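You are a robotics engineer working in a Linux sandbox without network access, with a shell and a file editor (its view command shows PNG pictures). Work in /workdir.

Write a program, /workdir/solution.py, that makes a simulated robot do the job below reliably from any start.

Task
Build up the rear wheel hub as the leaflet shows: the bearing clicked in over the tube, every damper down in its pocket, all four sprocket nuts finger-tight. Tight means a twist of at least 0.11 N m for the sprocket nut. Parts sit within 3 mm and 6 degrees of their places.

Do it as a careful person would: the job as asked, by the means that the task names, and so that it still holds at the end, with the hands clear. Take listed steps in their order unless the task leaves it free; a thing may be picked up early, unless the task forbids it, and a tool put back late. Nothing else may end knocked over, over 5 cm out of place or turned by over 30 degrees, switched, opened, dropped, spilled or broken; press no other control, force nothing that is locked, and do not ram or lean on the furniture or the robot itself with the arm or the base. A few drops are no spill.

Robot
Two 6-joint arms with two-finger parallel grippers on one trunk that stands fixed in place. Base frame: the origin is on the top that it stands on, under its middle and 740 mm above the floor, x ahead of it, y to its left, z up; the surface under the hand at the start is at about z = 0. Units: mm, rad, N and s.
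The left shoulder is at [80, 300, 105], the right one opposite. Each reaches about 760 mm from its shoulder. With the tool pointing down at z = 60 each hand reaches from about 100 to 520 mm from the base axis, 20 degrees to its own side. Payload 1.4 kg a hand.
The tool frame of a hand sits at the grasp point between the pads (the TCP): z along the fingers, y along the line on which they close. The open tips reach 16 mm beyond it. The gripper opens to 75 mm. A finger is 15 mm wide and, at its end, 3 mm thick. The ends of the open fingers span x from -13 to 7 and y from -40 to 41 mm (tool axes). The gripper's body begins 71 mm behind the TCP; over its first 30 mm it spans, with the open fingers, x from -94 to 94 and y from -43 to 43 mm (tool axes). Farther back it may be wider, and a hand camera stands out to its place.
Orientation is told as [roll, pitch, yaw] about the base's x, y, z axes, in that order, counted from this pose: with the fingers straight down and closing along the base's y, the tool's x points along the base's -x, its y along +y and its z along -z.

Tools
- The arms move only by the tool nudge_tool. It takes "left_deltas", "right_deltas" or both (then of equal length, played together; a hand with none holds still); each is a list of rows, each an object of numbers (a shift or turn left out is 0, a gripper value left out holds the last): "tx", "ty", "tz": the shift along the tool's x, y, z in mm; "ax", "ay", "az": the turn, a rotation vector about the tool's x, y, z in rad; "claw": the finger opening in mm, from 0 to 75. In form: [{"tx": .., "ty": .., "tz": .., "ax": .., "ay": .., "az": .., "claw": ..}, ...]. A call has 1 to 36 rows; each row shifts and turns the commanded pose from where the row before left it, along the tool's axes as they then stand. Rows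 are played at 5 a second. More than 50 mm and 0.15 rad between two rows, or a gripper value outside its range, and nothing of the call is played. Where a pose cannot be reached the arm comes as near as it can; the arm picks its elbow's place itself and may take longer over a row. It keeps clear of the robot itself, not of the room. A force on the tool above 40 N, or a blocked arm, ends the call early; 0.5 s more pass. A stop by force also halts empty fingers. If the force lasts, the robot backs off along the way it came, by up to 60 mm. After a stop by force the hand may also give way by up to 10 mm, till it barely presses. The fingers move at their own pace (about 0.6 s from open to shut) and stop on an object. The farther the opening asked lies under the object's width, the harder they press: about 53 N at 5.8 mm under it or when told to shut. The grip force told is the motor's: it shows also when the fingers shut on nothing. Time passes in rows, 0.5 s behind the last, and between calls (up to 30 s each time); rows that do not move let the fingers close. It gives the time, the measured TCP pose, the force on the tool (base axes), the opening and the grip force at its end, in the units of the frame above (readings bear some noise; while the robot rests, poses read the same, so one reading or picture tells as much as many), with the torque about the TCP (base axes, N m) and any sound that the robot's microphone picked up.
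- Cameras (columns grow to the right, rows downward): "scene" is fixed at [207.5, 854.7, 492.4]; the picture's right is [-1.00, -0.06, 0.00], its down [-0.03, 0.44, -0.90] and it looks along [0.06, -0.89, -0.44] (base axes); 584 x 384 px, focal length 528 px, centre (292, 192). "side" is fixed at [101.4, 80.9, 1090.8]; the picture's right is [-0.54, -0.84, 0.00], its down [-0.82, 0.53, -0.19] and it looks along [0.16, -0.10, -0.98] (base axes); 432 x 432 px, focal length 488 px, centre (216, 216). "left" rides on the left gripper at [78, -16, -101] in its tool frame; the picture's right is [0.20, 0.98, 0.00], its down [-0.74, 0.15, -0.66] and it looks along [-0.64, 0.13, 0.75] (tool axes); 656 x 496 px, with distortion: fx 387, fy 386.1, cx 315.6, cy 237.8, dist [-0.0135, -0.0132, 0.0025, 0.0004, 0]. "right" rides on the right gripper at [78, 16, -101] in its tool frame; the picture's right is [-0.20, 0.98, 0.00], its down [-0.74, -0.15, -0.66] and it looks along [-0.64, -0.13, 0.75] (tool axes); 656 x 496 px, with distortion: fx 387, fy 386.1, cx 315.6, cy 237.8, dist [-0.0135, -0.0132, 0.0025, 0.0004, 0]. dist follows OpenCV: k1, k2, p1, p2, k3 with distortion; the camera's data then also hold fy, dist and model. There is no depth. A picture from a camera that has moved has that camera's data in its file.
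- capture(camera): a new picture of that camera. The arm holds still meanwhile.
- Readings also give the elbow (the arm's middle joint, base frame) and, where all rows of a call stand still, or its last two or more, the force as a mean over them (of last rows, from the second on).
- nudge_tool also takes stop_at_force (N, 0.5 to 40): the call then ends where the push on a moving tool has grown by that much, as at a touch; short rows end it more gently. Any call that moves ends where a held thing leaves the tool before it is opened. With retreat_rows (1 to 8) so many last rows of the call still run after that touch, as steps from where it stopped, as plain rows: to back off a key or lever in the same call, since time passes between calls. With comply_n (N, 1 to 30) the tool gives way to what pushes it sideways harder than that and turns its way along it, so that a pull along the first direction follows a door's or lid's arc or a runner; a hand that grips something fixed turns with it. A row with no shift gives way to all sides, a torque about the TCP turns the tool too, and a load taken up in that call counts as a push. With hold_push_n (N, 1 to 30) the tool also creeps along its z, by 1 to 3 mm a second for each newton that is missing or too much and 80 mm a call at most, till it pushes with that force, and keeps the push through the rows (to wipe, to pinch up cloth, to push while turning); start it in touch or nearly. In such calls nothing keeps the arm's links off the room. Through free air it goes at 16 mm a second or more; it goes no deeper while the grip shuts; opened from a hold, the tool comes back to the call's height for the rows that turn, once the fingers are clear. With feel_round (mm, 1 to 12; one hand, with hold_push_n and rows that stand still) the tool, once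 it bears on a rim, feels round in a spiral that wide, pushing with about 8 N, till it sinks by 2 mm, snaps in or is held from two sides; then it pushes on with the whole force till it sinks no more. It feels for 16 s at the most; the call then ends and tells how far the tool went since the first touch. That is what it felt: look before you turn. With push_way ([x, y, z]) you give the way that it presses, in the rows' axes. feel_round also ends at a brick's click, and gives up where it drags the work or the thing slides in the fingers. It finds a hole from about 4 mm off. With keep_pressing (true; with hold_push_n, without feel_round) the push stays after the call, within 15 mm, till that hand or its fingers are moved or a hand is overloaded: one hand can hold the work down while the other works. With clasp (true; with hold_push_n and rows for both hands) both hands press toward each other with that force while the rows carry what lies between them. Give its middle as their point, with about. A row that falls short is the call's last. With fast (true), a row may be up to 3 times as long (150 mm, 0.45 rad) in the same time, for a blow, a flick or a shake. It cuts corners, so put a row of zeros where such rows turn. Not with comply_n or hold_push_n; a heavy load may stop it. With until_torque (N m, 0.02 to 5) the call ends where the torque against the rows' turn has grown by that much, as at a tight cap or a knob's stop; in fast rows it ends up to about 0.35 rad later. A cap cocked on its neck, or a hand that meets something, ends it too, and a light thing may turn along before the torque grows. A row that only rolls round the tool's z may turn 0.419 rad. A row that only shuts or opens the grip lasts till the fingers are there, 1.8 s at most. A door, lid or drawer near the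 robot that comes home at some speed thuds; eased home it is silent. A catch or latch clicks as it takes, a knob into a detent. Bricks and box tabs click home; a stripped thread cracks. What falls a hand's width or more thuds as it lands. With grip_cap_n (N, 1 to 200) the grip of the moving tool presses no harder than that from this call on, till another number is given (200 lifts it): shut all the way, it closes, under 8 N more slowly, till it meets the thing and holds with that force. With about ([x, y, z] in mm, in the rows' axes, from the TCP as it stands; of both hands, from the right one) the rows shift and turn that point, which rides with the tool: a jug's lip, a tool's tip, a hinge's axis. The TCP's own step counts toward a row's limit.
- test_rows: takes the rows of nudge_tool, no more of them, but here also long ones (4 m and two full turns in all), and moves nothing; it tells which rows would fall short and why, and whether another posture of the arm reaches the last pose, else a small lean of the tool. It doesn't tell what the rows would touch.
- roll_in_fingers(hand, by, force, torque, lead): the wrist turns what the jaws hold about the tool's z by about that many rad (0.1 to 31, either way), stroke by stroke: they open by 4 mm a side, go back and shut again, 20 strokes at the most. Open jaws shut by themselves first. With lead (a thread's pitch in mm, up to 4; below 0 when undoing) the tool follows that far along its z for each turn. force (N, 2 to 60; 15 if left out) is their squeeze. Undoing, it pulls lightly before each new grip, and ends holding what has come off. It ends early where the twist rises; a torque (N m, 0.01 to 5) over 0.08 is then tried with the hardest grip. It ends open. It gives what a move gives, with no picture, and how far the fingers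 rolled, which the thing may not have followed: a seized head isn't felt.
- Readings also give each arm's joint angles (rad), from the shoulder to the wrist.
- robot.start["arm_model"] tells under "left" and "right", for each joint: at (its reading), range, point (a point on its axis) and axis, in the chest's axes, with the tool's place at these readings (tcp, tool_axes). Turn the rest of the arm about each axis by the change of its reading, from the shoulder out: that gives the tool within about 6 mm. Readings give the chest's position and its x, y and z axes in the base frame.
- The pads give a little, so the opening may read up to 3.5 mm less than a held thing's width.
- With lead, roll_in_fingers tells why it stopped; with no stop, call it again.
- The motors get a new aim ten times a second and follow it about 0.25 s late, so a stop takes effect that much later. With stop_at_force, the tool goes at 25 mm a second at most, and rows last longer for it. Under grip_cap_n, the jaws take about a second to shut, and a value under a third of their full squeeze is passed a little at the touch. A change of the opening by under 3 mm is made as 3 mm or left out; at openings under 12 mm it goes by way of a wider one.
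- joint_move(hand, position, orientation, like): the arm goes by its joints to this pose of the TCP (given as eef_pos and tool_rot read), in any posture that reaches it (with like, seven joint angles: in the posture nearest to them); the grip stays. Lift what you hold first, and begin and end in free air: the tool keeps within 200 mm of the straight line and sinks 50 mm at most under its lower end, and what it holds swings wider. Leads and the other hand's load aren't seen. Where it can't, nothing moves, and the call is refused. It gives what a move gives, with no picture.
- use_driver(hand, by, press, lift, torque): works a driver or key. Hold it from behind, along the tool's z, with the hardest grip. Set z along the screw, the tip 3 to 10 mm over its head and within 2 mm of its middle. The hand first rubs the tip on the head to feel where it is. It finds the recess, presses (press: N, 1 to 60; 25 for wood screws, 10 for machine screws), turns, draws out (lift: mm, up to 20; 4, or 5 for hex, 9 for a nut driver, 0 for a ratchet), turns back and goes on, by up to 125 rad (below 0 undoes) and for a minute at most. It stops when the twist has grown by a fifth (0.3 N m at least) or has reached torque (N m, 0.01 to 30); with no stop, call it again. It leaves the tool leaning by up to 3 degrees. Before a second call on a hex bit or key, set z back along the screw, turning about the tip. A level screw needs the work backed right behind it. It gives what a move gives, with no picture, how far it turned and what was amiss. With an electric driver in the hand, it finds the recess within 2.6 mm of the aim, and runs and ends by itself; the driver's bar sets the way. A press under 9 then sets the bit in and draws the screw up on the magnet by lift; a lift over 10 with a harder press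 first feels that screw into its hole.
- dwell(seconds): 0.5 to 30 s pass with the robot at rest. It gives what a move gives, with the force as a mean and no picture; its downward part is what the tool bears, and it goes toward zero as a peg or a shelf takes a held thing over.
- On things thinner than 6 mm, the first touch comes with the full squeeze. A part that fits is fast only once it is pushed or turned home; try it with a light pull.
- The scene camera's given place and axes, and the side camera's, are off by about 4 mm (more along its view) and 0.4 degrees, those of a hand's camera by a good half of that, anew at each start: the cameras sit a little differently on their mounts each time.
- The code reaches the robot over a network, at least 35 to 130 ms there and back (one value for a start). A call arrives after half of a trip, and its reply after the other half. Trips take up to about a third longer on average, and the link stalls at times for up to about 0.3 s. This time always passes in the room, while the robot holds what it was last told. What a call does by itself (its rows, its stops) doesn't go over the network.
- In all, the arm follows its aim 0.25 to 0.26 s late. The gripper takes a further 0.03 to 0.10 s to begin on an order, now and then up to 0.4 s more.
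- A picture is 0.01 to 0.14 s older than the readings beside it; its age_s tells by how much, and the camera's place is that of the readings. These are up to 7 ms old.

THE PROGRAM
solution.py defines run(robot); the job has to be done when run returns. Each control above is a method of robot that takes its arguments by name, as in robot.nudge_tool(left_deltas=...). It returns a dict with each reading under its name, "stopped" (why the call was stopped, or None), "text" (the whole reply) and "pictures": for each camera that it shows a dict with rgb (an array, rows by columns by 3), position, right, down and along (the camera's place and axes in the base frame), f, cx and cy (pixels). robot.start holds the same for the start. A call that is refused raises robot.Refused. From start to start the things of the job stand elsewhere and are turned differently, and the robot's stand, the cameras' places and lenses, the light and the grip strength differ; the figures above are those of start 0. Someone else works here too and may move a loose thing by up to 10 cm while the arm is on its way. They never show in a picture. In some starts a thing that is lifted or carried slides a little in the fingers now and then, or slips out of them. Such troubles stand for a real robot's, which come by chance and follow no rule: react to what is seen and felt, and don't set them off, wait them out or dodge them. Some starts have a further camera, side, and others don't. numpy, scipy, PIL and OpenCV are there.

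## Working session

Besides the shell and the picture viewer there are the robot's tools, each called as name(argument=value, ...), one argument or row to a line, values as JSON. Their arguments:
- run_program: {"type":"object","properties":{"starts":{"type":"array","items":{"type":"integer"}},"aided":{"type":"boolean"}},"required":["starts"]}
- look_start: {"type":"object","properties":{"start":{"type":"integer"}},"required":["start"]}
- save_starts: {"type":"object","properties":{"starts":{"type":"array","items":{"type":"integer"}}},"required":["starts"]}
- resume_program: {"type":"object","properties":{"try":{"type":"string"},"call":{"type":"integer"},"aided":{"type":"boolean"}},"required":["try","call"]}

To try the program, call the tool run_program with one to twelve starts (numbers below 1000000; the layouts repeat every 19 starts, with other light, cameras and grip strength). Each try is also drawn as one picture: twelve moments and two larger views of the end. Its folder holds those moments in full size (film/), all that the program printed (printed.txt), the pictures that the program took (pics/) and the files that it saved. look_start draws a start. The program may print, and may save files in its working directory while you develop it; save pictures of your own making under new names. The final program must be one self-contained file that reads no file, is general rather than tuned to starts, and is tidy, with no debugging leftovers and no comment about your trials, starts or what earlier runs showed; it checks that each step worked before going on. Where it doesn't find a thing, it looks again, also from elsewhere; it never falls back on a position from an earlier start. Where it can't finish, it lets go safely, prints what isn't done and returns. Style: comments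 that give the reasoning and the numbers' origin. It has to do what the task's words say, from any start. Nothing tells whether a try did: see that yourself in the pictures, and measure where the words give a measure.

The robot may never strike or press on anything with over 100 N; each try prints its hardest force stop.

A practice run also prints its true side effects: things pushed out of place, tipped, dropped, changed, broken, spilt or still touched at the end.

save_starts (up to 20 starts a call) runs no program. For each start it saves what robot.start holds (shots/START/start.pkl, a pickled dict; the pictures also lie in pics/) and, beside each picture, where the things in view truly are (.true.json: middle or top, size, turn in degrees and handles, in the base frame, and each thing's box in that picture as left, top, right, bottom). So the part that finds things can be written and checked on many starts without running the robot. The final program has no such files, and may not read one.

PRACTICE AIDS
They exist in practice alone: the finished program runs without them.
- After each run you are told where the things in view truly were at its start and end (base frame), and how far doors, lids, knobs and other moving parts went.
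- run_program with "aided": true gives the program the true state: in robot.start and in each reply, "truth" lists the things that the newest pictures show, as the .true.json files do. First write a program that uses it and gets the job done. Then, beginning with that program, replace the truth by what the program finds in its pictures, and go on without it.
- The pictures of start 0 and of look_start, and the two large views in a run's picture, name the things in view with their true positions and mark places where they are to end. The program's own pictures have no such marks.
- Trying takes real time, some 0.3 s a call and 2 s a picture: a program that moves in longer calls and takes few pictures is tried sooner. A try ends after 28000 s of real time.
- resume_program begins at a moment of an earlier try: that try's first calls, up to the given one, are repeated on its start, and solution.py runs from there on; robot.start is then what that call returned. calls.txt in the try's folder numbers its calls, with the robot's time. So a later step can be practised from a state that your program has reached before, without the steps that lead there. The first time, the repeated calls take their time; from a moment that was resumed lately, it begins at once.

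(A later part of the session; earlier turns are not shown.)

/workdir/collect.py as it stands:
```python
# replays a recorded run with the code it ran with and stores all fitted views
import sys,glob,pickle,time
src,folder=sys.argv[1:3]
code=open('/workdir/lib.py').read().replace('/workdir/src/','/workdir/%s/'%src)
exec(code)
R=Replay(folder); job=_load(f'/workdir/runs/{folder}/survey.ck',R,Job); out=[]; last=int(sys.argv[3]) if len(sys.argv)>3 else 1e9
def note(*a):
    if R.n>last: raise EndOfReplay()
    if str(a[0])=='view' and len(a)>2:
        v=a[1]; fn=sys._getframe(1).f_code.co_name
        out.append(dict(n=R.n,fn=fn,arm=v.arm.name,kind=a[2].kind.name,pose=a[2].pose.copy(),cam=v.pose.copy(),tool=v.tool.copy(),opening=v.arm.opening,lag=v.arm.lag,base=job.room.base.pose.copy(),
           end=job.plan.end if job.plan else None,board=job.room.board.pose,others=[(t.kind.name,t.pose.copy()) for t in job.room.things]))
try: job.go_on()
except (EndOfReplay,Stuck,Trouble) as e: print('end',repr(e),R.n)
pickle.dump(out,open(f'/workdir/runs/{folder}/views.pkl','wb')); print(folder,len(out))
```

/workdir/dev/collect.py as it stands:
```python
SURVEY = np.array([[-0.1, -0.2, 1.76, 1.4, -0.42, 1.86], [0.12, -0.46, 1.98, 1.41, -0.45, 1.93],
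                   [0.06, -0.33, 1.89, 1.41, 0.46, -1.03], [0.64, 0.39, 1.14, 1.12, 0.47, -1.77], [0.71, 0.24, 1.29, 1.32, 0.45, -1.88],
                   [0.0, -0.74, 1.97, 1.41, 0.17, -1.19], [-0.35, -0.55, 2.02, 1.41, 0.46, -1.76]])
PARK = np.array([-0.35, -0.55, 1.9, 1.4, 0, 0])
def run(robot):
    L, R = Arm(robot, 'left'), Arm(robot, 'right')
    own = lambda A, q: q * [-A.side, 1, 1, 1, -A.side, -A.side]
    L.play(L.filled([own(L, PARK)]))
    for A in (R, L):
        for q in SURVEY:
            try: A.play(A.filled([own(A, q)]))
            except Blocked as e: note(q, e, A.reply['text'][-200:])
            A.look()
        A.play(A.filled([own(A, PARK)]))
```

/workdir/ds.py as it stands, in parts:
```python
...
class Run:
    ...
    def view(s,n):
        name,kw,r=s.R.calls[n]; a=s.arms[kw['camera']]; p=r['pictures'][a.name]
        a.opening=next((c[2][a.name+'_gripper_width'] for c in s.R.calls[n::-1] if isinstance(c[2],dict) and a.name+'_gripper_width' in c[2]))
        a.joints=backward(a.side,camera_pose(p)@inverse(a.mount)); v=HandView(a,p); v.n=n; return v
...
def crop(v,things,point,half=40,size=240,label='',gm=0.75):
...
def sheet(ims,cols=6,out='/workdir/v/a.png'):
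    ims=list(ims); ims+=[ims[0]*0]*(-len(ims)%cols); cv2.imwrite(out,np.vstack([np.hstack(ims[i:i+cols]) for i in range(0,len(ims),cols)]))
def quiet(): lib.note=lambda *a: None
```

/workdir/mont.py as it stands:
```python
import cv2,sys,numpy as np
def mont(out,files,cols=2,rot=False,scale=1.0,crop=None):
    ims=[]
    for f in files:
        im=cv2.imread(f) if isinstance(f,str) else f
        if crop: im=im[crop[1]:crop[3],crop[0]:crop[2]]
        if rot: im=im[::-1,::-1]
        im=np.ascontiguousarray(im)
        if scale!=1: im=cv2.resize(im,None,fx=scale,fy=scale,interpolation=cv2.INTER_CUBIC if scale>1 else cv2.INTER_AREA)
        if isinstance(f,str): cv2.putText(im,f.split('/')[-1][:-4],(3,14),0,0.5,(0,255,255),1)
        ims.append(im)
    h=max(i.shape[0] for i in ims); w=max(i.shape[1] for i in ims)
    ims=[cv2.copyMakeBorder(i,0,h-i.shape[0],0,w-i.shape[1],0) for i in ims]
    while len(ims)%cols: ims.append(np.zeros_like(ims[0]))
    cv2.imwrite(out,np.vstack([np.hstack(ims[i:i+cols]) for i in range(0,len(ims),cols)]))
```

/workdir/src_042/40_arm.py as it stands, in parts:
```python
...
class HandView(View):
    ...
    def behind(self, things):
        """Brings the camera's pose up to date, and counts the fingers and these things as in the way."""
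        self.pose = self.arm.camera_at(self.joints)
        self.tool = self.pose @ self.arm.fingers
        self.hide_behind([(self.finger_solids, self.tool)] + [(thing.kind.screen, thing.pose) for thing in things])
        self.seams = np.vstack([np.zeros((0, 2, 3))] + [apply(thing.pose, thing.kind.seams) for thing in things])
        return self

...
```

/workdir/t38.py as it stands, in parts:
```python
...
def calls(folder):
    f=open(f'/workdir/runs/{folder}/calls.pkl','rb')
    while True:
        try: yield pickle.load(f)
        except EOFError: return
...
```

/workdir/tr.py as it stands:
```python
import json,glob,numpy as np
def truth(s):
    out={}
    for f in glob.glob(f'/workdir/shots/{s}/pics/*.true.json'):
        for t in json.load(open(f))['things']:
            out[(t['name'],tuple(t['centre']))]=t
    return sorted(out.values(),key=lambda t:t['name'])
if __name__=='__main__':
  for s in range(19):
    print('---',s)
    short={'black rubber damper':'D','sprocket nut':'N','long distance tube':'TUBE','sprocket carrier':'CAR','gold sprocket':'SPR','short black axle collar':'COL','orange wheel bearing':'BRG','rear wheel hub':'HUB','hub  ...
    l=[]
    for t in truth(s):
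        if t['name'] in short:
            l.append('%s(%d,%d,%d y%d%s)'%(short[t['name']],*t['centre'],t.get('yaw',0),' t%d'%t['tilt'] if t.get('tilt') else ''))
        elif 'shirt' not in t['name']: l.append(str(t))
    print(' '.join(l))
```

```bash
cd /workdir && cat > t44.py <<'EOF'
from ds import *
quiet(); r=Run('042_start204'); ims=[]
for n,p in ((471,[463,-138,18]),(545,[321,-313,19])):
    v=r.view(n).behind([]); ims.append(crop(v,[],np.array(p,float),45,400,str(n),1.0))
    ims.append(cv2.resize(np.ascontiguousarray(v.rgb[::-1,::-1,::-1]),(400,400)))
sheet(ims,4)
EOF
python3 t44.py; sed -n 1,140p src/20_vision.py
```

```text
# ---------------------------------------------------------------- solids and edges

class Solid:
    """A convex solid, held as the planes of its corners' hull."""

    def __init__(self, corners):
        self.corners = np.asarray(corners, float)
        planes = np.unique(ConvexHull(self.corners).equations.round(4), axis=0)
        self.normals, self.offsets = planes[:, :3], planes[:, 3]
        self.middle = (self.corners.min(0) + self.corners.max(0)) / 2
        self.radius = np.linalg.norm(self.corners - self.middle, axis=1).max()

    def distance(self, points):
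        """Signed, and too small rather than too large near the solid's edges."""
        return (points @ self.normals.T + self.offsets).max(-1)

    def crossed(self, eye, points, grown=0.0, beyond=False):
        """Whether the sight line to each point (or on beyond it) passes through the solid."""
        start = self.normals @ eye + self.offsets - grown
        rate = (points - eye) @ self.normals.T
        along = -start / np.where(np.abs(rate) < 1e-9, 1e-9, rate)
        enters = np.where(rate < 0, along, 0).max(-1)
        leaves = np.where(rate >= 0, along, np.inf).min(-1)
        return enters < (leaves if beyond else np.minimum(leaves, 1))


class Slab(Solid):
    """The board, which hides what lies on the table close behind it, but nothing that stands on it."""

    def crossed(self, eye, points, grown=0.0, beyond=False):
        return super().crossed(eye, points) & (points[..., 2] < BOARD_TOP - 2.5) & (not beyond)


class Ring:
    """A round wall about the z axis. It serves as a Solid does, for eyes that look down on it."""

    def __init__(self, inner, outer, bottom, top):
        self.inner, self.outer, self.bottom, self.top = inner, outer, bottom, top
        self.corners = np.vstack([ring_points(outer, z, 24) for z in (bottom, top)])
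        self.middle, self.radius = np.array([0, 0, (bottom + top) / 2]), np.hypot(outer, (top - bottom) / 2)

    def distance(self, points):
        radius, z = np.linalg.norm(points[..., :2], axis=-1), points[..., 2]
        return np.maximum(np.maximum(self.inner - radius, radius - self.outer), np.maximum(self.bottom - z, z - self.top))

    def crossed(self, eye, points, grown=0.0, beyond=False):
        flat, down = (points - eye)[..., :2], np.minimum(points[..., 2] - eye[2], -1e-6)
        first, last = np.maximum((self.top + grown - eye[2]) / down, 0), (self.bottom - eye[2]) / down
        last = last if beyond else np.minimum(last, 1)
        nearest = np.clip(-(flat @ eye[:2]) / ((flat ** 2).sum(-1) + 1e-9), first, last)
        radii = np.linalg.norm(eye[:2] + np.stack([first, last, nearest])[..., None] * flat, axis=-1)
        return (first < last) & (radii.max(0) > self.inner - grown) & (radii.min(0) < self.outer + grown)


class Plate:
    """A round plate with round holes (x, y, radius), for telling what it hides."""

    def __init__(self, radius, thickness, holes):
        self.radius, self.thickness, self.holes = radius, thickness, np.array(holes)
        self.middle = np.array([0, 0, thickness / 2])

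    def crossed(self, eye, points, grown=0.0, beyond=False):
        rays = points - eye
        along = np.stack([(z - eye[2]) / np.minimum(rays[..., 2], -1e-6) for z in (0, self.thickness)])
        at = eye[:2] + along[..., None] * rays[..., :2]
        through = (np.linalg.norm(at[..., None, :] - self.holes[:, :2], axis=-1) < self.holes[:, 2] - grown).all(0).any(-1)
        return (np.linalg.norm(at, axis=-1) < self.radius + grown).any(0) & ~through & (beyond | (along[0] < 1.01))


def covers(solids, eye, points, grown=0.0, beyond=False):
    hit = np.zeros(points.shape[:-1], bool)
    for solid in solids:
        hit |= solid.crossed(eye, points, grown, beyond)
    return hit


def ring_points(radius, z, count, phase=0.0):
    angles = phase + np.arange(count) * 2 * np.pi / count
    return np.stack([radius * np.cos(angles), radius * np.sin(angles), np.full(count, float(z))], 1)


def drum(radius, bottom, top, sides=20, centre=(0, 0)):
    return Solid(np.vstack([ring_points(radius, bottom, sides), ring_points(radius, top, sides)]) + [*centre[:2], 0])


def block(low, high):
    return Solid([[x, y, z] for x in (low[0], high[0]) for y in (low[1], high[1]) for z in (low[2], high[2])])


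# An edge is an array of samples: point (3), tangent (3), the way to its brighter side (3, or zeros), and the
# contrast from which on it speaks for the thing. Bare ground gives about 0.2, a clear edge 0.8.

PLAIN, DIM = 0.4, 0.27


def circle(radius, z, count, brighter=0, centre=(0, 0)):
    """brighter: +1 if the outside is brighter, -1 if the inside is."""
    out = ring_points(1.0, 0, count, np.pi / count)
    return np.hstack([radius * out + [*centre[:2], z], np.cross(Z, out), brighter * out, np.full((count, 1), PLAIN)])


def line(start, end, count, brighter=(0, 0, 0)):
    start, end = np.asarray(start, float), np.asarray(end, float)
    points = start + (end - start) * ((np.arange(count) + 0.5) / count)[:, None]
    return np.hstack([points, np.tile([*unit(end - start), *brighter, PLAIN], (count, 1))])


def outline(corners, spacing, closed=True):
    ends = list(corners[1:]) + ([corners[0]] if closed else [])
    return np.vstack([line(a, b, max(1, round(np.linalg.norm(np.subtract(b, a)) / spacing)))
                      for a, b in zip(corners, ends)])


def dim(edges):
    """Edges that show in some lights only, so that their lack tells little."""
    return np.c_[edges[:, :9], np.full(len(edges), DIM)]


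def carried(pose, edges):
    return np.hstack([apply(pose, edges[:, :3]), edges[:, 3:6] @ pose[:3, :3].T, edges[:, 6:9] @ pose[:3, :3].T, edges[:, 9:]])


def fourfold(edges, phase=0.0):
    return np.vstack([carried(turn(Z, phase + k * np.pi / 2), edges) for k in range(4)])


class Shape:
    """What a thing looks like, in its own frame: its edges, and the solids that hide some of them.

    flank: radius, bottom and top of a round side, whose outline depends on the eye.
    dark:  the thing is black, so that only its outline shows, and that as a step up in brightness.
    inner: edges of a dark thing that show none the less.
    """

    def __init__(self, edges, solids=(), flank=None, dark=False, inner=()):
        self.edges, self.solids, self.flank, self.dark = np.vstack(edges), list(solids), flank, dark
        self.inner = np.vstack(inner) if len(inner) else np.zeros((0, 10))
        self.round = np.abs((self.edges[:, :2] * self.edges[:, 3:5]).sum(1)).max() < 1e-6

    def seen_from(self, eye):
```

View /workdir/v/a.png

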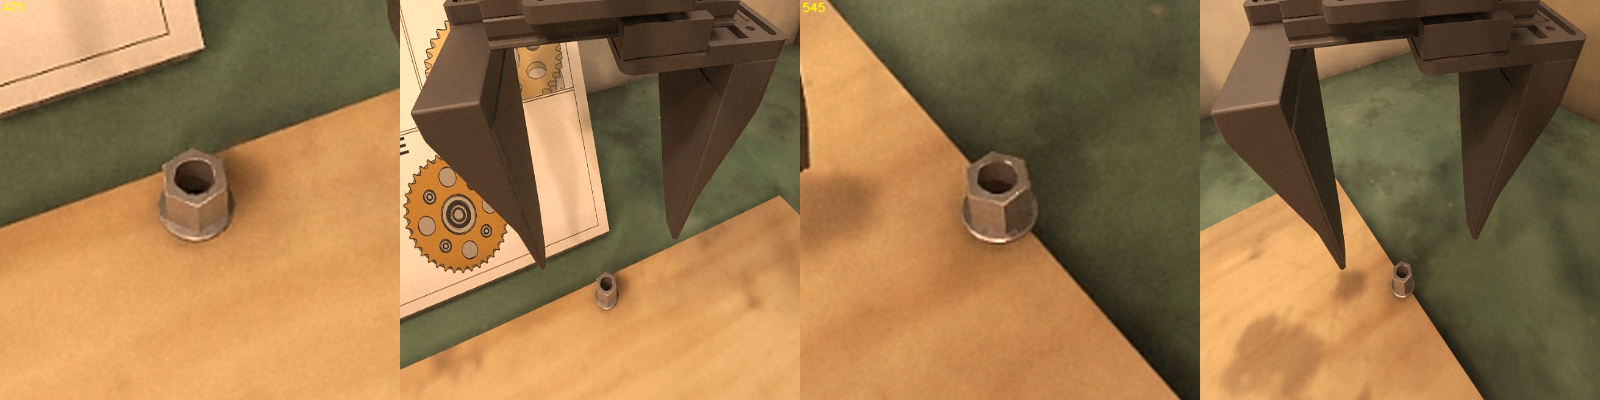

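```bash
cd /workdir && sed -n 140,366p src/20_vision.py
```

```text
    def seen_from(self, eye):
        edges = self.edges
        if self.flank and np.hypot(*eye[:2]) > 1.5 * self.flank[0]:
            radius, bottom, top = self.flank
            bearing, half = np.arctan2(eye[1], eye[0]), np.arccos(radius / np.hypot(*eye[:2]))
            feet = [radius * np.array([np.cos(a), np.sin(a)]) for a in (bearing - half, bearing + half)]
            count = int((top - bottom) / 2 * np.hypot(*eye[:2]) / np.linalg.norm(eye)) + 1
            edges = np.vstack([edges] + [line([*foot, bottom], [*foot, top], count) for foot in feet])
        if self.dark:
            across = unit(np.cross(edges[:, 3:6], edges[:, :3] - eye))
            left, right = (covers(self.solids, eye, edges[:, :3] + way * across, beyond=True) for way in (0.35, -0.35))
            edges = np.hstack([edges[:, :6], across * np.where(left, -1, 1)[:, None], edges[:, 9:]])[left != right]
            return np.vstack([edges, self.inner[~covers(self.solids, eye, self.inner[:, :3], -0.15)]])
        return edges[~covers(self.solids, eye, edges[:, :3], -0.15)]


# ---------------------------------------------------------------- pictures

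def camera_pose(picture):
    pose = shift(*picture["position"])
    pose[:3, :3] = Rotation.from_matrix(np.array([picture[k] for k in ("right", "down", "along")]).T).as_matrix()
    return pose


class View:
    """A picture, the pose of its camera, and what is known to stand in the way."""

    def __init__(self, picture, pose):
        self.rgb, self.pose = picture["rgb"], pose
        self.screens, self.balls, self.seams = [], np.zeros((0, 4)), np.zeros((0, 2, 3))
        self.focal = np.array([picture["f"], picture.get("fy", picture["f"])])
        self.centre = np.array([picture["cx"], picture["cy"]])
        self.distortion = np.array(picture.get("dist", np.zeros(5)), float)
        # The square root evens out the contrast of edges in light and in shade.
        self.develop(np.sqrt(self.rgb.astype(np.float32) / 255 + 0.01))

    def develop(self, tone):
        self.tone = cv2.GaussianBlur(tone, (0, 0), 0.8)
        self.slopes = [cv2.Sobel(self.tone, -1, *order) / 8 for order in ((1, 0), (0, 1))]
        self.faint = max(0.006, 2.5 * float(np.median(np.linalg.norm(self.slopes[0][::4, ::4], axis=2))))

    def scale(self, point):
        """Pixels per mm."""
        return self.focal[0] / np.linalg.norm(point - place(self.pose))

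    def coarse(self, thing):
        """The view at half its size if a thing looks large in it, so that a rough guess finds its edges."""
        if self.scale(thing.middle) * thing.kind.radius < 55:
            return self
        half = copy.copy(self)
        half.focal, half.centre = self.focal / 2, (self.centre - 0.5) / 2
        half.develop(cv2.resize(self.tone, None, fx=0.5, fy=0.5, interpolation=cv2.INTER_AREA))
        return half

    def pixels(self, points):
        local = apply(inverse(self.pose), points)
        x, y = np.moveaxis(np.clip(local[..., :2] / np.maximum(local[..., 2:], 1), -1.6, 1.6), -1, 0)
        k1, k2, p1, p2, k3 = self.distortion
        r2 = x * x + y * y
        radial = 1 + r2 * (k1 + r2 * (k2 + r2 * k3))
        bent = [x * radial + 2 * p1 * x * y + p2 * (r2 + 2 * x * x), y * radial + p1 * (r2 + 2 * y * y) + 2 * p2 * x * y]
        return np.stack(bent, -1) * self.focal + self.centre

    def rays(self, pixels):
        matrix = np.array([[self.focal[0], 0, self.centre[0]], [0, self.focal[1], self.centre[1]], [0, 0, 1]])
        flat = cv2.undistortPoints(np.asarray(pixels, float).reshape(-1, 1, 2), matrix, self.distortion)[:, 0]
        return np.c_[flat, np.ones(len(flat))] @ self.pose[:3, :3].T

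    def on_level(self, pixels, z):
        rays = self.rays(pixels)
        return place(self.pose) + rays * ((z - self.pose[2, 3]) / np.minimum(rays[:, 2], -1e-3))[:, None]

    def framed(self, pixels):
        # The gripper's body fills the picture's lowest fifth.
        height, width = self.tone.shape[:2]
        return (pixels > 3).all(-1) & (pixels[..., 0] < width - 4) & (pixels[..., 1] < 0.77 * height)

    def hide_behind(self, screens):
        """screens: what stands in the way, as (solids, pose) pairs."""
        eye = place(self.pose)
        self.screens = [(solid, inverse(pose)) for solids, pose in screens for solid in solids]
        self.balls = np.reshape([[*apply(pose, solid.middle) - eye, solid.radius] for solids, pose in screens for solid in solids], (-1, 4))

    def shows(self, points, grown=0.8):
        eye = place(self.pose)
        clear = self.framed(self.pixels(points)) & ((points - eye) @ self.pose[:3, 2] > 30)
        if clear.any():
            # Only a solid whose ball reaches into the cone of these sight lines can hide any.
            rays, distances = unit(points[clear] - eye), np.linalg.norm(self.balls[:, :3], axis=1)
            axis, sizes = unit(rays.mean(0)), (self.balls[:, 3] + 2 * grown + 1) / distances
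            aside = np.arccos(np.clip(self.balls[:, :3] @ axis / distances, -1, 1)) - np.arccos(min((rays @ axis).min(), 1))
            for k in np.flatnonzero((sizes > 1) | (aside < np.arcsin(np.minimum(sizes, 1)))):
                solid, back = self.screens[k]
                clear[clear] = ~solid.crossed(apply(back, eye), apply(back, points[clear]), grown)
        return clear

    def on_seams(self, edges):
        """Which edge samples run along a known straight edge in the picture, within 2.5 mm and 12 degrees."""
        rays, (starts, ends) = edges[:, :3] - place(self.pose), np.moveaxis(self.seams - place(self.pose), 1, 0)
        planes = unit(np.cross(starts, ends))
        between = (rays @ np.cross(planes, starts).T > 0) & (rays @ np.cross(ends, planes).T > 0)
        along = np.abs(unit(np.cross(rays, edges[:, 3:6])) @ planes.T) > np.cos(12 * DEG)
        return (between & along & (np.abs(rays @ planes.T) < 2.5)).any(1)

    def sample(self, image, pixels):
        rows = pixels.reshape(-1, pixels.shape[-2], 2).astype(np.float32)
        return cv2.remap(image, rows, None, cv2.INTER_LINEAR).reshape(*pixels.shape[:-1], -1)

    def edges_of(self, shape, pose):
        """The shape's edge samples that this view should show, in the shape's frame."""
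        edges = shape.seen_from(apply(inverse(pose), place(self.pose)))
        if not shape.dark and abs(pose[2, 2]) < 0.5:
            edges[:, 6:9] = 0  # a shiny bore is dark only while it stands upright
        return edges[self.shows(apply(pose, edges[:, :3]))]

    def trace(self, edges):
        """Pixels, normals and polarity (1: brighter along the normal, 0: not known) of edge samples."""
        pixels = self.pixels(edges[:, :3])
        normals = unit(self.pixels(edges[:, :3] + 0.1 * edges[:, 3:6]) - pixels)[:, ::-1] * [-1, 1]
        side = ((self.pixels(edges[:, :3] + 0.1 * edges[:, 6:9]) - pixels) * normals).sum(1)
        return pixels, normals * np.where(side < 0, -1, 1)[:, None], np.abs(side) > 1e-6

    def contrast(self, pixels, normals, polar):
        """The slope of the picture across each edge sample at several pixels: (samples, pixels)."""
        slope = sum(self.sample(self.slopes[k], pixels) * normals[:, None, k:k + 1] for k in (0, 1))
        return np.linalg.norm(slope, axis=2) * (~polar[:, None] | (slope.sum(2) > 0))

    def match(self, edges, reach):
        """Seeks each sample's edge along its normal: (found pixels, normals, whether found)."""
        pixels, normals, polar = self.trace(edges)
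        steps = np.arange(-reach - 1, reach + 1.01, 0.5)
        slope = self.contrast(pixels[:, None] + normals[:, None] * steps[:, None], normals, polar)
        peaks = (slope[:, 1:-1] >= slope[:, :-2]) & (slope[:, 1:-1] > slope[:, 2:])
        merit = np.sqrt(slope[:, 1:-1]) * peaks * np.exp(-(steps[1:-1] / reach) ** 2)
        best, rows = merit.argmax(1) + 1, np.arange(len(edges))
        before, top, after = (slope[rows, best + k] for k in (-1, 0, 1))
        offset = steps[best] + 0.25 * (before - after) / np.minimum(before - 2 * top + after, -1e-9)
        return pixels + normals * offset[:, None], normals, (merit.max(1) > 0) & (top > self.faint)

    @lru_cache(maxsize=4)
    def edge_maps(self):
        """The contrast at each pixel, from 0 to 255: for 16 ways to the brighter side, then for 8 with either side brighter."""
        maps = np.zeros((24,) + self.tone.shape[:2], np.uint8)
        for k, (x, y, _) in enumerate(ring_points(1, 0, 16)[:8]):
            slope = cv2.addWeighted(self.slopes[0], x, self.slopes[1], y, 0)
            size, rising = np.sqrt(cv2.transform(slope * slope, np.ones((1, 3)))), cv2.transform(slope, np.ones((1, 3))) > 0
            maps[16 + k] = 255 * size / (size + 3 * self.faint)
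            maps[k], maps[8 + k] = maps[16 + k] * rising, maps[16 + k] * ~rising
        return maps

    def slide(self, edges, reach, stride=1.0):
        """Slides the edges' picture over the view: (best mean contrast from 0 to 1, its shift in pixels)."""
        pixels, normals, polar = self.trace(edges)
        ways = np.rint(np.arctan2(normals[:, 1], normals[:, 0]) * 8 / np.pi).astype(int)
        steps, (height, width) = np.arange(-reach, reach + 0.01, stride), self.tone.shape[:2]
        columns, rows = (np.clip(np.rint(pixels[:, k, None] + steps), 0, end - 1).astype(np.int32) for k, end in enumerate((width, height)))
        rows += np.where(polar, ways % 16, 16 + ways % 8)[:, None].astype(np.int32) * height
        merit = self.edge_maps().take(rows[:, :, None] * width + columns[:, None]).mean(0) / 255
        row, column = np.unravel_index(merit.argmax(), merit.shape)
        return merit.max(), steps[[column, row]]


class Fit:
    """A shape's pose refined until its edges lie on those of one or more views.

    spread: how far the pose may lie from expected, as a 6 x 6 covariance or as six deviations
    (turns about, then shifts along the world's axes). reaches: the search width of each round, in pixels.
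    ties: gives further misfits of a pose, each in its own deviations.
    Afterwards share is the part of the expected edge samples that were found within a pixel.
    """

    def __init__(self, shape, pose, views, spread, reaches=(5, 3, 2, 2), expected=None, ties=None):
        spread = np.asarray(spread, float)
        prior = np.linalg.inv(spread) if spread.ndim == 2 else np.diag(spread ** -2.0)
        expected = pose if expected is None else expected
        self.shape, self.pose, self.share, self.count, self.information = shape, pose, 0.0, 0, np.zeros((6, 6))
        for reach in reaches:
            matches, wanted = [], 0
            for view in views:
                edges = view.edges_of(shape, self.pose)
                wanted += len(edges)
                if len(edges):
                    pixels, normals, found = view.match(carried(self.pose, edges), reach)
                    matches.append((view, edges[found, :3], pixels[found], normals[found]))
            if sum(len(match[1]) for match in matches) < 6:
                self.share, self.count = 0.0, 0
                return
            for _ in range(3):
                errors, rates = map(np.concatenate, zip(*(self.linearised(*match) for match in matches)))
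                # Cauchy weights. Neighbouring samples err alike, so each counts as good to 1 px only.
                weights = 1 / (1 + (errors / max(0.5, reach / 4)) ** 2)
                self.information = rates.T @ (rates * weights[:, None])
                pull = rates.T @ (weights * errors) + prior @ difference(self.pose, expected)
                stiffness = self.information + prior
                if ties:
                    misfits = ties(self.pose)
                    rates = np.array([ties(moved(self.pose, step)) - misfits for step in 1e-3 * np.eye(6)]) / 1e-3
                    pull, stiffness = pull + rates @ misfits, stiffness + rates @ rates.T
                self.pose = moved(self.pose, -np.linalg.solve(stiffness, pull))
            if shape.round:
                self.pose = self.pose @ turn(Z, -yaw_of(inverse(expected) @ self.pose))
            self.count = float(np.exp(-errors ** 2).sum())
            self.share = self.count / wanted

    def linearised(self, view, points, pixels, normals):
        points = apply(self.pose, points)
        local = apply(inverse(view.pose), points)
        gain = normals * view.focal / local[:, 2:]
        rate = np.c_[gain, -(gain * local[:, :2]).sum(1) / local[:, 2]] @ view.pose[:3, :3].T
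        return ((view.pixels(points) - pixels) * normals).sum(1), np.c_[np.cross(points - place(self.pose), rate), rate]


def slid(shape, pose, view, reach, stride=1.0, level=True):
    """The pose shifted to where the shape's edges suit the view best: (merit, pose).

    It is shifted along its own level, or else square to the line of sight.
    """
    edges = carried(pose, view.edges_of(shape, pose))
    if len(edges) < 8:
        return 0.0, pose
    merit, by = view.slide(edges, reach, stride)
    middle, eye = edges[:, :3].mean(0), place(view.pose)
    pixel = view.pixels(middle) + by
    there = view.on_level(pixel, middle[2])[0] if level else eye + unit(view.rays(pixel)[0]) * np.linalg.norm(middle - eye)
    return merit, shift(*(there - middle)) @ pose
```

```bash
cd /workdir && cat src/50_landmarks.py
```

```text
# ---------------------------------------------------------------- the big things, and calibration by them

CELL = 2.0
MAP_X, MAP_Y = np.arange(0, 700, CELL), np.arange(-640, 640, CELL)
FEET = {HUB: MAT_TOP, CARRIER: BOARD_TOP, SPROCKET: 26.0}  # the sprocket waits on pegs


def map_points(z):
    x, y = np.meshgrid(MAP_X, MAP_Y, indexing="ij")
    return np.stack([x, y, np.full_like(x, z)], -1)


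def from_above(view, z):
    """The picture laid out on a level: (colours, which cells it shows)."""
    points = map_points(z)
    shown = view.shows(points[::4, ::4], 3.0).astype(np.uint8)
    shown = cv2.erode(cv2.resize(shown, points.shape[1::-1], interpolation=cv2.INTER_NEAREST), np.ones((5, 5)))
    return view.sample(view.tone, view.pixels(points)), shown > 0


def peaks_of(image, apart, above):
    """The local maxima's (row, column), the highest first."""
    found = np.argwhere((image >= cv2.dilate(image, np.ones((apart, apart)))) & (image > above))
    return found[np.argsort(-image[tuple(found.T)])]


def levelled(pose, z):
    return shift(pose[0, 3], pose[1, 3], z) @ turn(Z, yaw_of(pose))


def find_fingers(arm, pictures):
    """Where the open fingers truly stand, in the camera's frame. It may sit 10 mm off along its view."""
    shape, views, fits = finger_shape(), [View(picture, arm.mount) for picture in pictures], []
    for view in views:
        for depth in (0, -6, 6, -12, 12):
            start = slid(shape, shift(*depth * arm.mount[:3, 2]), view, 24, 1.5, level=False)[1]
            fits.append(Fit(shape, start, views, [0.004] * 3 + [4] * 3, (5, 3, 2, 2), np.eye(4)))
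        best = max(fits, key=lambda fit: fit.share)
        # A true fit finds some 80 % of the outline, one that has the wrong edge of a finger about half.
        if best.share > 0.72:
            break
    note("fingers", best.share)
    return inverse(arm.mount) @ best.pose


def round_centres(view, z):
    """Pixels that many edges point at from 59 or 23 mm away, as the rims and bosses of the big things do."""
    colours, shown = from_above(view, z)
    slopes = np.stack([cv2.Sobel(colours.sum(2), -1, *order) / 24 for order in ((0, 1), (1, 0))], -1)
    strength = np.linalg.norm(slopes, axis=2) * shown
    cells = np.argwhere(strength > 0.015)
    ways, weights = unit(slopes[tuple(cells.T)]), np.minimum(strength[tuple(cells.T)], 0.04)
    votes = np.zeros(shown.shape, np.float32)
    for radius, worth in ((59, 1.0), (-59, 1.0), (23, 2.0), (-23, 2.0)):
        at = np.clip(np.rint(cells + ways * radius / CELL).astype(int), 0, np.array(shown.shape) - 1)
        np.add.at(votes, tuple(at.T), worth * weights)
    votes = cv2.GaussianBlur(votes, (0, 0), 1.5) - cv2.GaussianBlur(votes, (0, 0), 6)
    points = [map_points(z)[tuple(cell)] for cell in peaks_of(votes, 25, 0.06)]
    return [view.pixels(point) for point in points if 120 < point[0] < 520][:3]


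def fit_big(kind, view, pixel, levels, lift):
    """The best fit of a big thing whose top's middle shows at this pixel, and whose foot is within lift of a level."""
    guesses = []
    for level in levels:
        middle = view.on_level(pixel, level + 0.9 * kind.height)[0]
        stand = slid(kind.shape, shift(middle[0], middle[1], level), view, 14, 2)[1]
        guesses.append(max((slid(kind.shape, stand @ turn(Z, yaw), view, 4, 2) for yaw in np.arange(0, 90, 7.5) * DEG),
                           key=lambda guess: guess[0]))
    fits = [Fit(kind.shape, pose, [view], [0.06, 0.06, 0.1, 20, 20, lift], (6, 5, 4, 3, 2, 2)) for _, pose in guesses]
    return max(fits, key=lambda fit: fit.count)


def convincing(fit):
    return fit.share > 0.55 and fit.count > 0.32 * len(fit.shape.edges)


def landmarks_in(view):
    """The big things in a view whose camera may still be some 20 mm from where it is thought to be."""
    for pixel in round_centres(view, 55):
        for kind, foot in FEET.items():
            fit = fit_big(kind, view, pixel, (foot - 16, foot, foot + 16), 20)
            if convincing(fit):
                yield kind, fit
                break


def big_thing_in(view, kind, levels):
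    """A big thing that was moved or has fallen, and rests on one of these levels; or None."""
    fits = [fit_big(kind, view, pixel, [level], 5) for level in levels for pixel in round_centres(view, level + 0.8 * kind.height)]
    best = max(filter(convincing, fits), key=lambda fit: fit.count, default=None)
    return best and Thing(kind, best.pose, tilt_of(best.pose) < 2.5 * DEG)


def best_rectangle(votes, depth, width):
    """Where a rectangle that lies about square to the base covers the most votes: (their mean, its pose)."""
    tried = []
    for yaw in np.arange(-12, 12.1, 0.5):
        turning = cv2.getRotationMatrix2D((len(MAP_Y) / 2, len(MAP_X) / 2), -yaw, 1)
        turned = cv2.warpAffine(votes.astype(np.float32), turning, votes.shape[::-1])
        _, best, _, cell = cv2.minMaxLoc(cv2.blur(turned, (int(width / CELL), int(depth / CELL)), borderType=cv2.BORDER_CONSTANT))
        column, row = cv2.invertAffineTransform(turning) @ [*cell, 1]
        tried.append((best, MAP_X[0] + row * CELL, MAP_Y[0] + column * CELL, yaw))
    best, x, y, yaw = max(tried)
    return best, shift(x, y) @ turn(Z, yaw * DEG)


def find_board(views):
    """The board is where the picture is redder than green; the table is the other way round."""
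    maps = [from_above(view, BOARD_TOP) for view in views]
    wood = sum(shown * np.clip(40 * (colours[..., 0] - colours[..., 1]), -1, 1) for colours, shown in maps)
    share, pose = best_rectangle(np.clip(wood, -1, 1), *2 * BOARD_HALF)
    return Thing(BOARD, pose) if share > 0.25 else None


def beyond_board(board, points):
    """How far points lie outside the board's edges; below zero they are over it."""
    return (np.abs(apply(inverse(board.pose), points)[..., :2]) - BOARD_HALF).max(-1)


def find_leaflet(views, board):
    """Paper holds more blue than wood and table do. The leaflet's foot is where a strip of it begins.

    If it doesn't show, all that lies 30 mm and more behind the board is kept clear of in its stead.
    """
    local, paper = apply(inverse(board.pose), map_points(0)), np.zeros((len(MAP_X), len(MAP_Y)))
    for view in views:
        colours, shown = from_above(view, 0)
        wood = colours[shown & (beyond_board(board, map_points(0)) < -10), 2]
        if len(wood) > 300:
            paper += shown * np.clip(8 * (colours[..., 2] / np.median(wood) - 1.1), -1, 1)
    paper = np.clip(paper, -1, 1)
    share, pose = best_rectangle((paper - np.roll(paper, 7, 0)) / 2 * (local[..., 0] > BOARD_HALF[0]), 7 * CELL, 2 * LEAFLET_HALF)
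    poses = [pose @ shift(-7 * CELL)] if share > 0.3 else board.pose @ shift(BOARD_HALF[0] + 30, [-LEAFLET_HALF, LEAFLET_HALF])
    return [Thing(LEAFLET, pose) for pose in poses]


def sight(calibration, views, landmarks, reach, blur=1.0):
    """Adds the sightings of landmarks that are known to within reach pixels."""
    for view in views:
        for landmark in landmarks:
            view.behind([other for other in landmarks if other is not landmark and other.kind is not BOARD])
            shape, pose = landmark.kind.shape, landmark.pose
            if reach > 4 and landmark.kind is not BOARD:
                pose = slid(shape, pose, view, reach, 1.5)[1]
            rounds = (reach, 0.6 * reach, 3, 2, 2) if landmark.kind is BOARD else (4, 3, 2, 2)
            fit = Fit(shape, pose, [view], [0.02] * 3 + [10] * 3, rounds)
            if fit.share > 0.5 and fit.count > (12 if landmark.kind is BOARD else 30):
                calibration.add(view, landmark, fit, blur)


def calibrate(calibration, views):
    """Finds the board and the big things, and the arms' errors along with them. Returns them by kind."""
    sightings = [(kind, fit, view) for view in views for kind, fit in landmarks_in(view.behind([]))]
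    landmarks = {}
    for kind, fit, view in sorted(sightings, key=lambda sighting: -sighting[1].count):
        landmark = landmarks.setdefault(kind, Thing(kind, levelled(fit.pose, FEET[kind])))
        fit.pose = aligned(kind, fit.pose, landmark.pose)
        calibration.add(view, landmark, fit, 3.0)
    note("first sightings", [(kind.name, view.arm.name[0], round(fit.share, 2)) for kind, fit, view in sightings])
    if not landmarks:
        return landmarks
    calibration.solve()
    board = find_board([view.behind([]) for view in views])
    if board:
        landmarks[BOARD] = board
    for reach, blur in ((20, 3.0), (8, 1.5), (3, 1.0)):
        calibration.sightings.clear()
        sight(calibration, views, list(landmarks.values()), reach, blur)
        misfits = calibration.solve()
        note("sightings", len(misfits), "misfit", np.median(misfits).round(1), misfits.max().round(1))
    return landmarks


def aligned(kind, pose, known):
    """The pose, turned by the kind's symmetry to lie nearest to a known one."""
    offset = yaw_of(inverse(known) @ pose)
    return pose @ turn(Z, wrap(offset, 2 * np.pi / kind.folds) - offset)
```

```bash
cd /workdir && ls runs | tr '\n' ' '; ls shots | tr '\n' ' '; cat lib.py | head -70
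```

```text
002_start0 003_start0 003_start1 004_start0 004_start0_X.pkl 004_start1 004_start1_X.pkl 005_start0 006_start3 007_start23 007_start24 007_start25 007_start26 007_start27 007_start29 007_start31 007_start34 007_start35 007_start37 008_start2 009_start2 010_start2 011_start2 012_start2 013_start2 014_start2 015_start2 016_start2 017_start2 018_start2 019_start2 020_start2 021_start2 022_start2 023_start2 024_start2 025_start2 026_start2 027_start2 028_start2 029_start2 030_start2 031_start2 032_start2 033_start2 034_start2 035_start38 035_start40 035_start41 035_start47 035_start49 036_start42 036_start44 036_start48 036_start56 036_start57 037_start61 037_start63 037_start67 037_start75 038_start77 038_start80 038_start82 038_start83 038_start86 038_start94 039_start119 039_start120 039_start121 039_start124 039_start125 039_start126 039_start128 039_start129 039_start130 039_start132 040_start128 041_start128 042_start190 042_start192 042_start193 042_start195 042_start197 042_start198 042_start199 042_start203 042_start204 042_start207 X2.pkl X3.pkl damper_g.pkl 0 1 10 11 12 13 14 15 16 17 18 2 3 4 5 6 7 8 9 # dev: loads all src parts into this namespace
import glob,pickle,json,time
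for _f in sorted(glob.glob('/workdir/src/[1-9]*.py')): exec(compile(open(_f).read(),_f,'exec'))
np.set_printoptions(suppress=True,linewidth=200,precision=2)
from mont import mont
def tool_of(p,R):
    T=shift(*p); T[:3,:3]=R; return T
def dots(v,edges,sc=2,col=(0,255,0),im=None,gm=1):
    if im is None: im=cv2.resize((255*(v.rgb[:,:,::-1]/255)**gm).astype(np.uint8),None,fx=sc,fy=sc,interpolation=cv2.INTER_CUBIC)
    if len(edges):
      for u in (v.pixels(edges[:,:3])+.5)*sc-.5:
        if abs(u).max()<5000: cv2.circle(im,(int(round(u[0]*16)),int(round(u[1]*16))),12,col,-1,cv2.LINE_AA,4)
    return im
def overlay(v,shape,pose,sc=2,col=(0,255,0),im=None,gm=1): return dots(v,carried(pose,v.edges_of(shape,pose)),sc,col,im,gm)
def around(v,im,p,sc,half):
    u=(v.pixels(np.array(p,float))*sc).astype(int); h=int(half*sc); b=cv2.copyMakeBorder(im,3000,3000,3000,3000,0) if (u<h).any() or u[0]+h>im.shape[1] or u[1]+h>im.shape[0] else None
    if b is not None: u=np.clip(u,-2000,3000)+3000; im=b
    return im[u[1]-h:u[1]+h,u[0]-h:u[0]+h].copy()
def shape_ba(make,g0,items,spread,reaches,gsd):
    """items: list of [views, pose, expected]; refines shared shape parameters g and poses"""
    g=np.array(g0,float); P6=np.diag(np.array(spread,float)**-2.)
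    for reach in reaches:
        H=np.diag(np.array(gsd,float)**-2.); b=H@(g-g0); keep=[]; shares=[]
        for it in items:
            views,pose,exp=it[:3]; A=P6.copy(); bx=P6@difference(pose,exp); B=np.zeros((6,len(g)))
            for v in views:
                full=make(g,v); eye=apply(inverse(pose),place(v.pose)); E=v.edges_of(full,pose)
                if len(E)<3: continue
                d=np.linalg.norm(E[:,None,:3]-full.edges[None,:,:3],axis=2) if len(full.inner)==0 else np.linalg.norm(E[:,None,:3]-np.vstack([full.edges,full.inner])[None,:,:3],axis=2)
                idx=d.argmin(1); ok=d.min(1)<1e-6; E=E[ok]; idx=idx[ok]
                px,n,found=v.match(carried(pose,E),reach); f=Fit.__new__(Fit); f.pose=pose
                e,J=f.linearised(v,E[found,:3],px[found],n[found]); w=1/(1+(e/max(.5,reach/4))**2); shares.append(np.exp(-e**2).sum()/len(E))
                Jg=[]
                for j in range(len(g)):
                    s2=make(g+np.eye(len(g))[j]*.01,v); Jg.append((f.linearised(v,np.vstack([s2.edges,s2.inner])[idx][found,:3],px[found],n[found])[0]-e)/.01)
                Jg=np.array(Jg).T; A+=J.T@(J*w[:,None]); bx+=J.T@(w*e); B+=J.T@(Jg*w[:,None]); H+=Jg.T@(Jg*w[:,None]); b+=Jg.T@(w*e)
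            Ai=np.linalg.inv(A); H-=B.T@Ai@B; b-=B.T@Ai@bx; keep.append((Ai,B,bx))
        dg=-np.linalg.solve(H,b); g=g+dg
        for it,(Ai,B,bx) in zip(items,keep): it[1]=moved(it[1],-Ai@(bx+B@dg))
    print('share',np.mean(shares).round(2),np.min(shares).round(2),g)
    return g
def load_calls(folder):
    out=[]; f=open(f'/workdir/runs/{folder}/calls.pkl','rb')
    while True:
        try: n,kw,r=pickle.load(f)
        except EOFError: return out
        if isinstance(r,dict) and r.get('pictures'):
            for p in r['pictures'].values(): p['rgb']=cv2.imdecode(p['rgb'],1)
        out.append((n,kw,r))
class EndOfReplay(BaseException): pass
class Replay:
    """plays back a recorded run; strict=False ignores differing arguments"""
    class Refused(Exception): pass
    def __init__(s,folder,strict=False):
        s.calls=load_calls(folder); s.start=s.calls[0][2]; s.n=0; s.strict=strict
    def __getattr__(s,name):
        def call(**kw):
            if s.n+1>=len(s.calls) or s.calls[s.n+1][0]!=name: raise EndOfReplay(s.n)
            s.n+=1; r=s.calls[s.n][2]
            if isinstance(r,str): raise s.Refused(r)
            return r
        return call
def survey_views(folder):
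    R=Replay(folder); arms={k:Arm(R,k) for k in ('left','right')}; views=[]; truth={}
    for n,kw,r in R.calls:
        for t in (r.get('truth') or []) if isinstance(r,dict) else []: truth[(t['name'],tuple(t['centre']))]=t
        if n=='capture':
            a=arms[kw['camera']]; R.calls[R.n+1:R.n+1]=[]; p=r['pictures'][a.name]
            a.joints=backward(a.side,camera_pose(p)@inverse(a.mount)); views.append(HandView(a,p))
    return R,list(arms.values()),views,list(truth.values())
```

```bash
cd /workdir && cat > t45.py <<'EOF'
from ds import *
quiet()
names=sorted(n for n in os.listdir('runs') if n[:3] in ('007','035','036','038','039','042') and os.path.isdir('runs/'+n))
ims=[];out={}
for name in names:
    f=open(f'runs/{name}/calls.pkl','rb'); pics={'left':[],'right':[]}
    while len(pics['left'])<7:
        n,kw,r=pickle.load(f)
        if n=='capture': pics[kw['camera']].append(cv2.imdecode(r['pictures'][kw['camera']]['rgb'],1))
    row=[]
    for side in ('right','left'):
        P=np.array(pics[side][:7]); tone=np.sqrt(P/255+.01)
        body=tone[:,430:490,230:430].reshape(len(P),-1,3); m=np.median(body,1); 
        rg,gb=m[:,0]/m[:,1],m[:,1]/m[:,2]
        row.append('%s lum %.2f rg %.3f±%.3f gb %.3f±%.3f'%(side[0],m.mean(),np.median(rg),rg.std(),np.median(gb),gb.std()))
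    print(name,*row)
    im=cv2.resize(pics['right'][1][::-1,::-1,::-1],(200,150),interpolation=cv2.INTER_AREA); cv2.putText(im,name,(2,11),0,.4,(0,255,255),1); ims.append(im)
sheet(ims,8)
EOF
python3 t45.py
```

```text
007_start23 r lum 0.54 rg 1.054±0.015 gb 1.043±0.009 l lum 0.52 rg 1.031±0.007 gb 1.008±0.007
007_start24 r lum 0.50 rg 1.045±0.006 gb 1.060±0.005 l lum 0.46 rg 1.044±0.006 gb 1.081±0.008
007_start25 r lum 0.54 rg 1.061±0.009 gb 1.062±0.017 l lum 0.48 rg 1.024±0.007 gb 1.045±0.006
007_start26 r lum 0.49 rg 1.041±0.007 gb 1.036±0.019 l lum 0.45 rg 1.035±0.009 gb 1.041±0.012
007_start27 r lum 0.51 rg 1.043±0.008 gb 1.063±0.005 l lum 0.47 rg 0.971±0.011 gb 1.028±0.004
007_start29 r lum 0.52 rg 1.040±0.008 gb 1.041±0.014 l lum 0.43 rg 1.029±0.006 gb 1.034±0.007
007_start31 r lum 0.47 rg 1.030±0.008 gb 1.084±0.011 l lum 0.45 rg 1.014±0.012 gb 1.058±0.011
007_start34 r lum 0.48 rg 1.032±0.004 gb 1.058±0.008 l lum 0.45 rg 1.013±0.004 gb 1.048±0.009
007_start35 r lum 0.47 rg 1.086±0.022 gb 1.107±0.014 l lum 0.45 rg 1.066±0.006 gb 1.078±0.013
007_start37 r lum 0.52 rg 1.037±0.009 gb 1.040±0.006 l lum 0.46 rg 1.040±0.005 gb 1.058±0.006
035_start38 r lum 0.46 rg 1.053±0.021 gb 1.051±0.007 l lum 0.43 rg 1.070±0.007 gb 1.055±0.013
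035_start40 r lum 0.48 rg 1.045±0.011 gb 1.044±0.009 l lum 0.46 rg 1.009±0.004 gb 1.022±0.006
035_start41 r lum 0.49 rg 1.049±0.006 gb 1.060±0.006 l lum 0.48 rg 1.062±0.003 gb 1.063±0.006
035_start47 r lum 0.48 rg 1.000±0.008 gb 1.020±0.005 l lum 0.42 rg 1.091±0.007 gb 1.077±0.003
035_start49 r lum 0.51 rg 1.042±0.020 gb 1.051±0.014 l lum 0.45 rg 1.032±0.002 gb 1.063±0.012
036_start42 r lum 0.49 rg 1.015±0.003 gb 1.010±0.006 l lum 0.41 rg 1.048±0.013 gb 1.038±0.010
036_start44 r lum 0.49 rg 1.046±0.007 gb 1.068±0.007 l lum 0.43 rg 1.040±0.005 gb 1.055±0.007
036_start48 r lum 0.51 rg 1.045±0.027 gb 1.045±0.020 l lum 0.45 rg 1.019±0.004 gb 1.035±0.006
036_start56 r lum 0.42 rg 1.055±0.014 gb 1.061±0.011 l lum 0.44 rg 1.033±0.005 gb 1.046±0.012
036_start57 r lum 0.49 rg 1.034±0.016 gb 1.060±0.008 l lum 0.46 rg 1.056±0.004 gb 1.068±0.010
038_start77 r lum 0.50 rg 1.060±0.016 gb 1.076±0.005 l lum 0.46 rg 1.043±0.006 gb 1.060±0.005
038_start80 r lum 0.46 rg 1.026±0.003 gb 1.026±0.003 l lum 0.57 rg 1.044±0.003 gb 1.042±0.006
038_start82 r lum 0.53 rg 1.048±0.007 gb 1.045±0.008 l lum 0.50 rg 1.077±0.005 gb 1.072±0.008
038_start83 r lum 0.49 rg 1.059±0.009 gb 1.064±0.004 l lum 0.43 rg 1.043±0.006 gb 1.049±0.004
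038_start86 r lum 0.52 rg 1.033±0.008 gb 1.046±0.016 l lum 0.44 rg 1.015±0.004 gb 1.040±0.007
038_start94 r lum 0.47 rg 1.057±0.025 gb 1.047±0.010 l lum 0.44 rg 1.035±0.005 gb 1.031±0.007
039_start119 r lum 0.53 rg 1.081±0.022 gb 1.097±0.017 l lum 0.52 rg 1.000±0.006 gb 1.053±0.010
039_start120 r lum 0.52 rg 1.048±0.011 gb 1.042±0.007 l lum 0.46 rg 1.049±0.007 gb 1.037±0.010
039_start121 r lum 0.50 rg 1.057±0.010 gb 1.073±0.007 l lum 0.46 rg 1.040±0.006 gb 1.056±0.006
039_start124 r lum 0.49 rg 1.070±0.009 gb 1.074±0.013 l lum 0.42 rg 1.053±0.006 gb 1.053±0.006
039_start125 r lum 0.57 rg 1.069±0.010 gb 1.037±0.005 l lum 0.49 rg 1.045±0.003 gb 1.039±0.010
039_start126 r lum 0.45 rg 1.055±0.015 gb 1.050±0.006 l lum 0.44 rg 1.031±0.009 gb 1.037±0.009
039_start128 r lum 0.54 rg 1.050±0.017 gb 1.049±0.015 l lum 0.50 rg 1.028±0.007 gb 1.054±0.014
039_start129 r lum 0.47 rg 1.071±0.003 gb 1.064±0.006 l lum 0.46 rg 1.041±0.005 gb 1.058±0.008
039_start130 r lum 0.47 rg 1.054±0.019 gb 1.064±0.008 l lum 0.46 rg 1.043±0.005 gb 1.064±0.007
039_start132 r lum 0.49 rg 1.020±0.010 gb 1.035±0.007 l lum 0.46 rg 1.032±0.006 gb 1.046±0.007
042_start190 r lum 0.48 rg 1.024±0.021 gb 1.038±0.008 l lum 0.45 rg 1.012±0.005 gb 1.030±0.004
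042_start192 r lum 0.52 rg 1.059±0.016 gb 1.068±0.014 l lum 0.44 rg 1.028±0.004 gb 1.044±0.008
042_start193 r lum 0.53 rg 1.030±0.016 gb 1.040±0.009 l lum 0.50 rg 1.033±0.004 gb 1.048±0.006
042_start195 r lum 0.51 rg 1.054±0.012 gb 1.059±0.004 l lum 0.48 rg 1.045±0.004 gb 1.055±0.004
042_start197 r lum 0.48 rg 1.065±0.012 gb 1.056±0.005 l lum 0.50 rg 1.025±0.009 gb 1.031±0.004
042_start198 r lum 0.56 rg 1.054±0.008 gb 1.068±0.002 l lum 0.48 rg 1.056±0.005 gb 1.076±0.009
042_start199 r lum 0.51 rg 1.034±0.008 gb 1.050±0.006 l lum 0.46 rg 1.066±0.005 gb 1.072±0.008
042_start203 r lum 0.49 rg 1.054±0.010 gb 1.050±0.007 l lum 0.47 rg 1.035±0.005 gb 1.045±0.010
042_start204 r lum 0.54 rg 1.154±0.018 gb 1.151±0.010 l lum 0.45 rg 1.048±0.009 gb 1.079±0.013
042_start207 r lum 0.49 rg 1.018±0.009 gb 1.028±0.011 l lum 0.44 rg 1.000±0.009 gb 1.029±0.005
```

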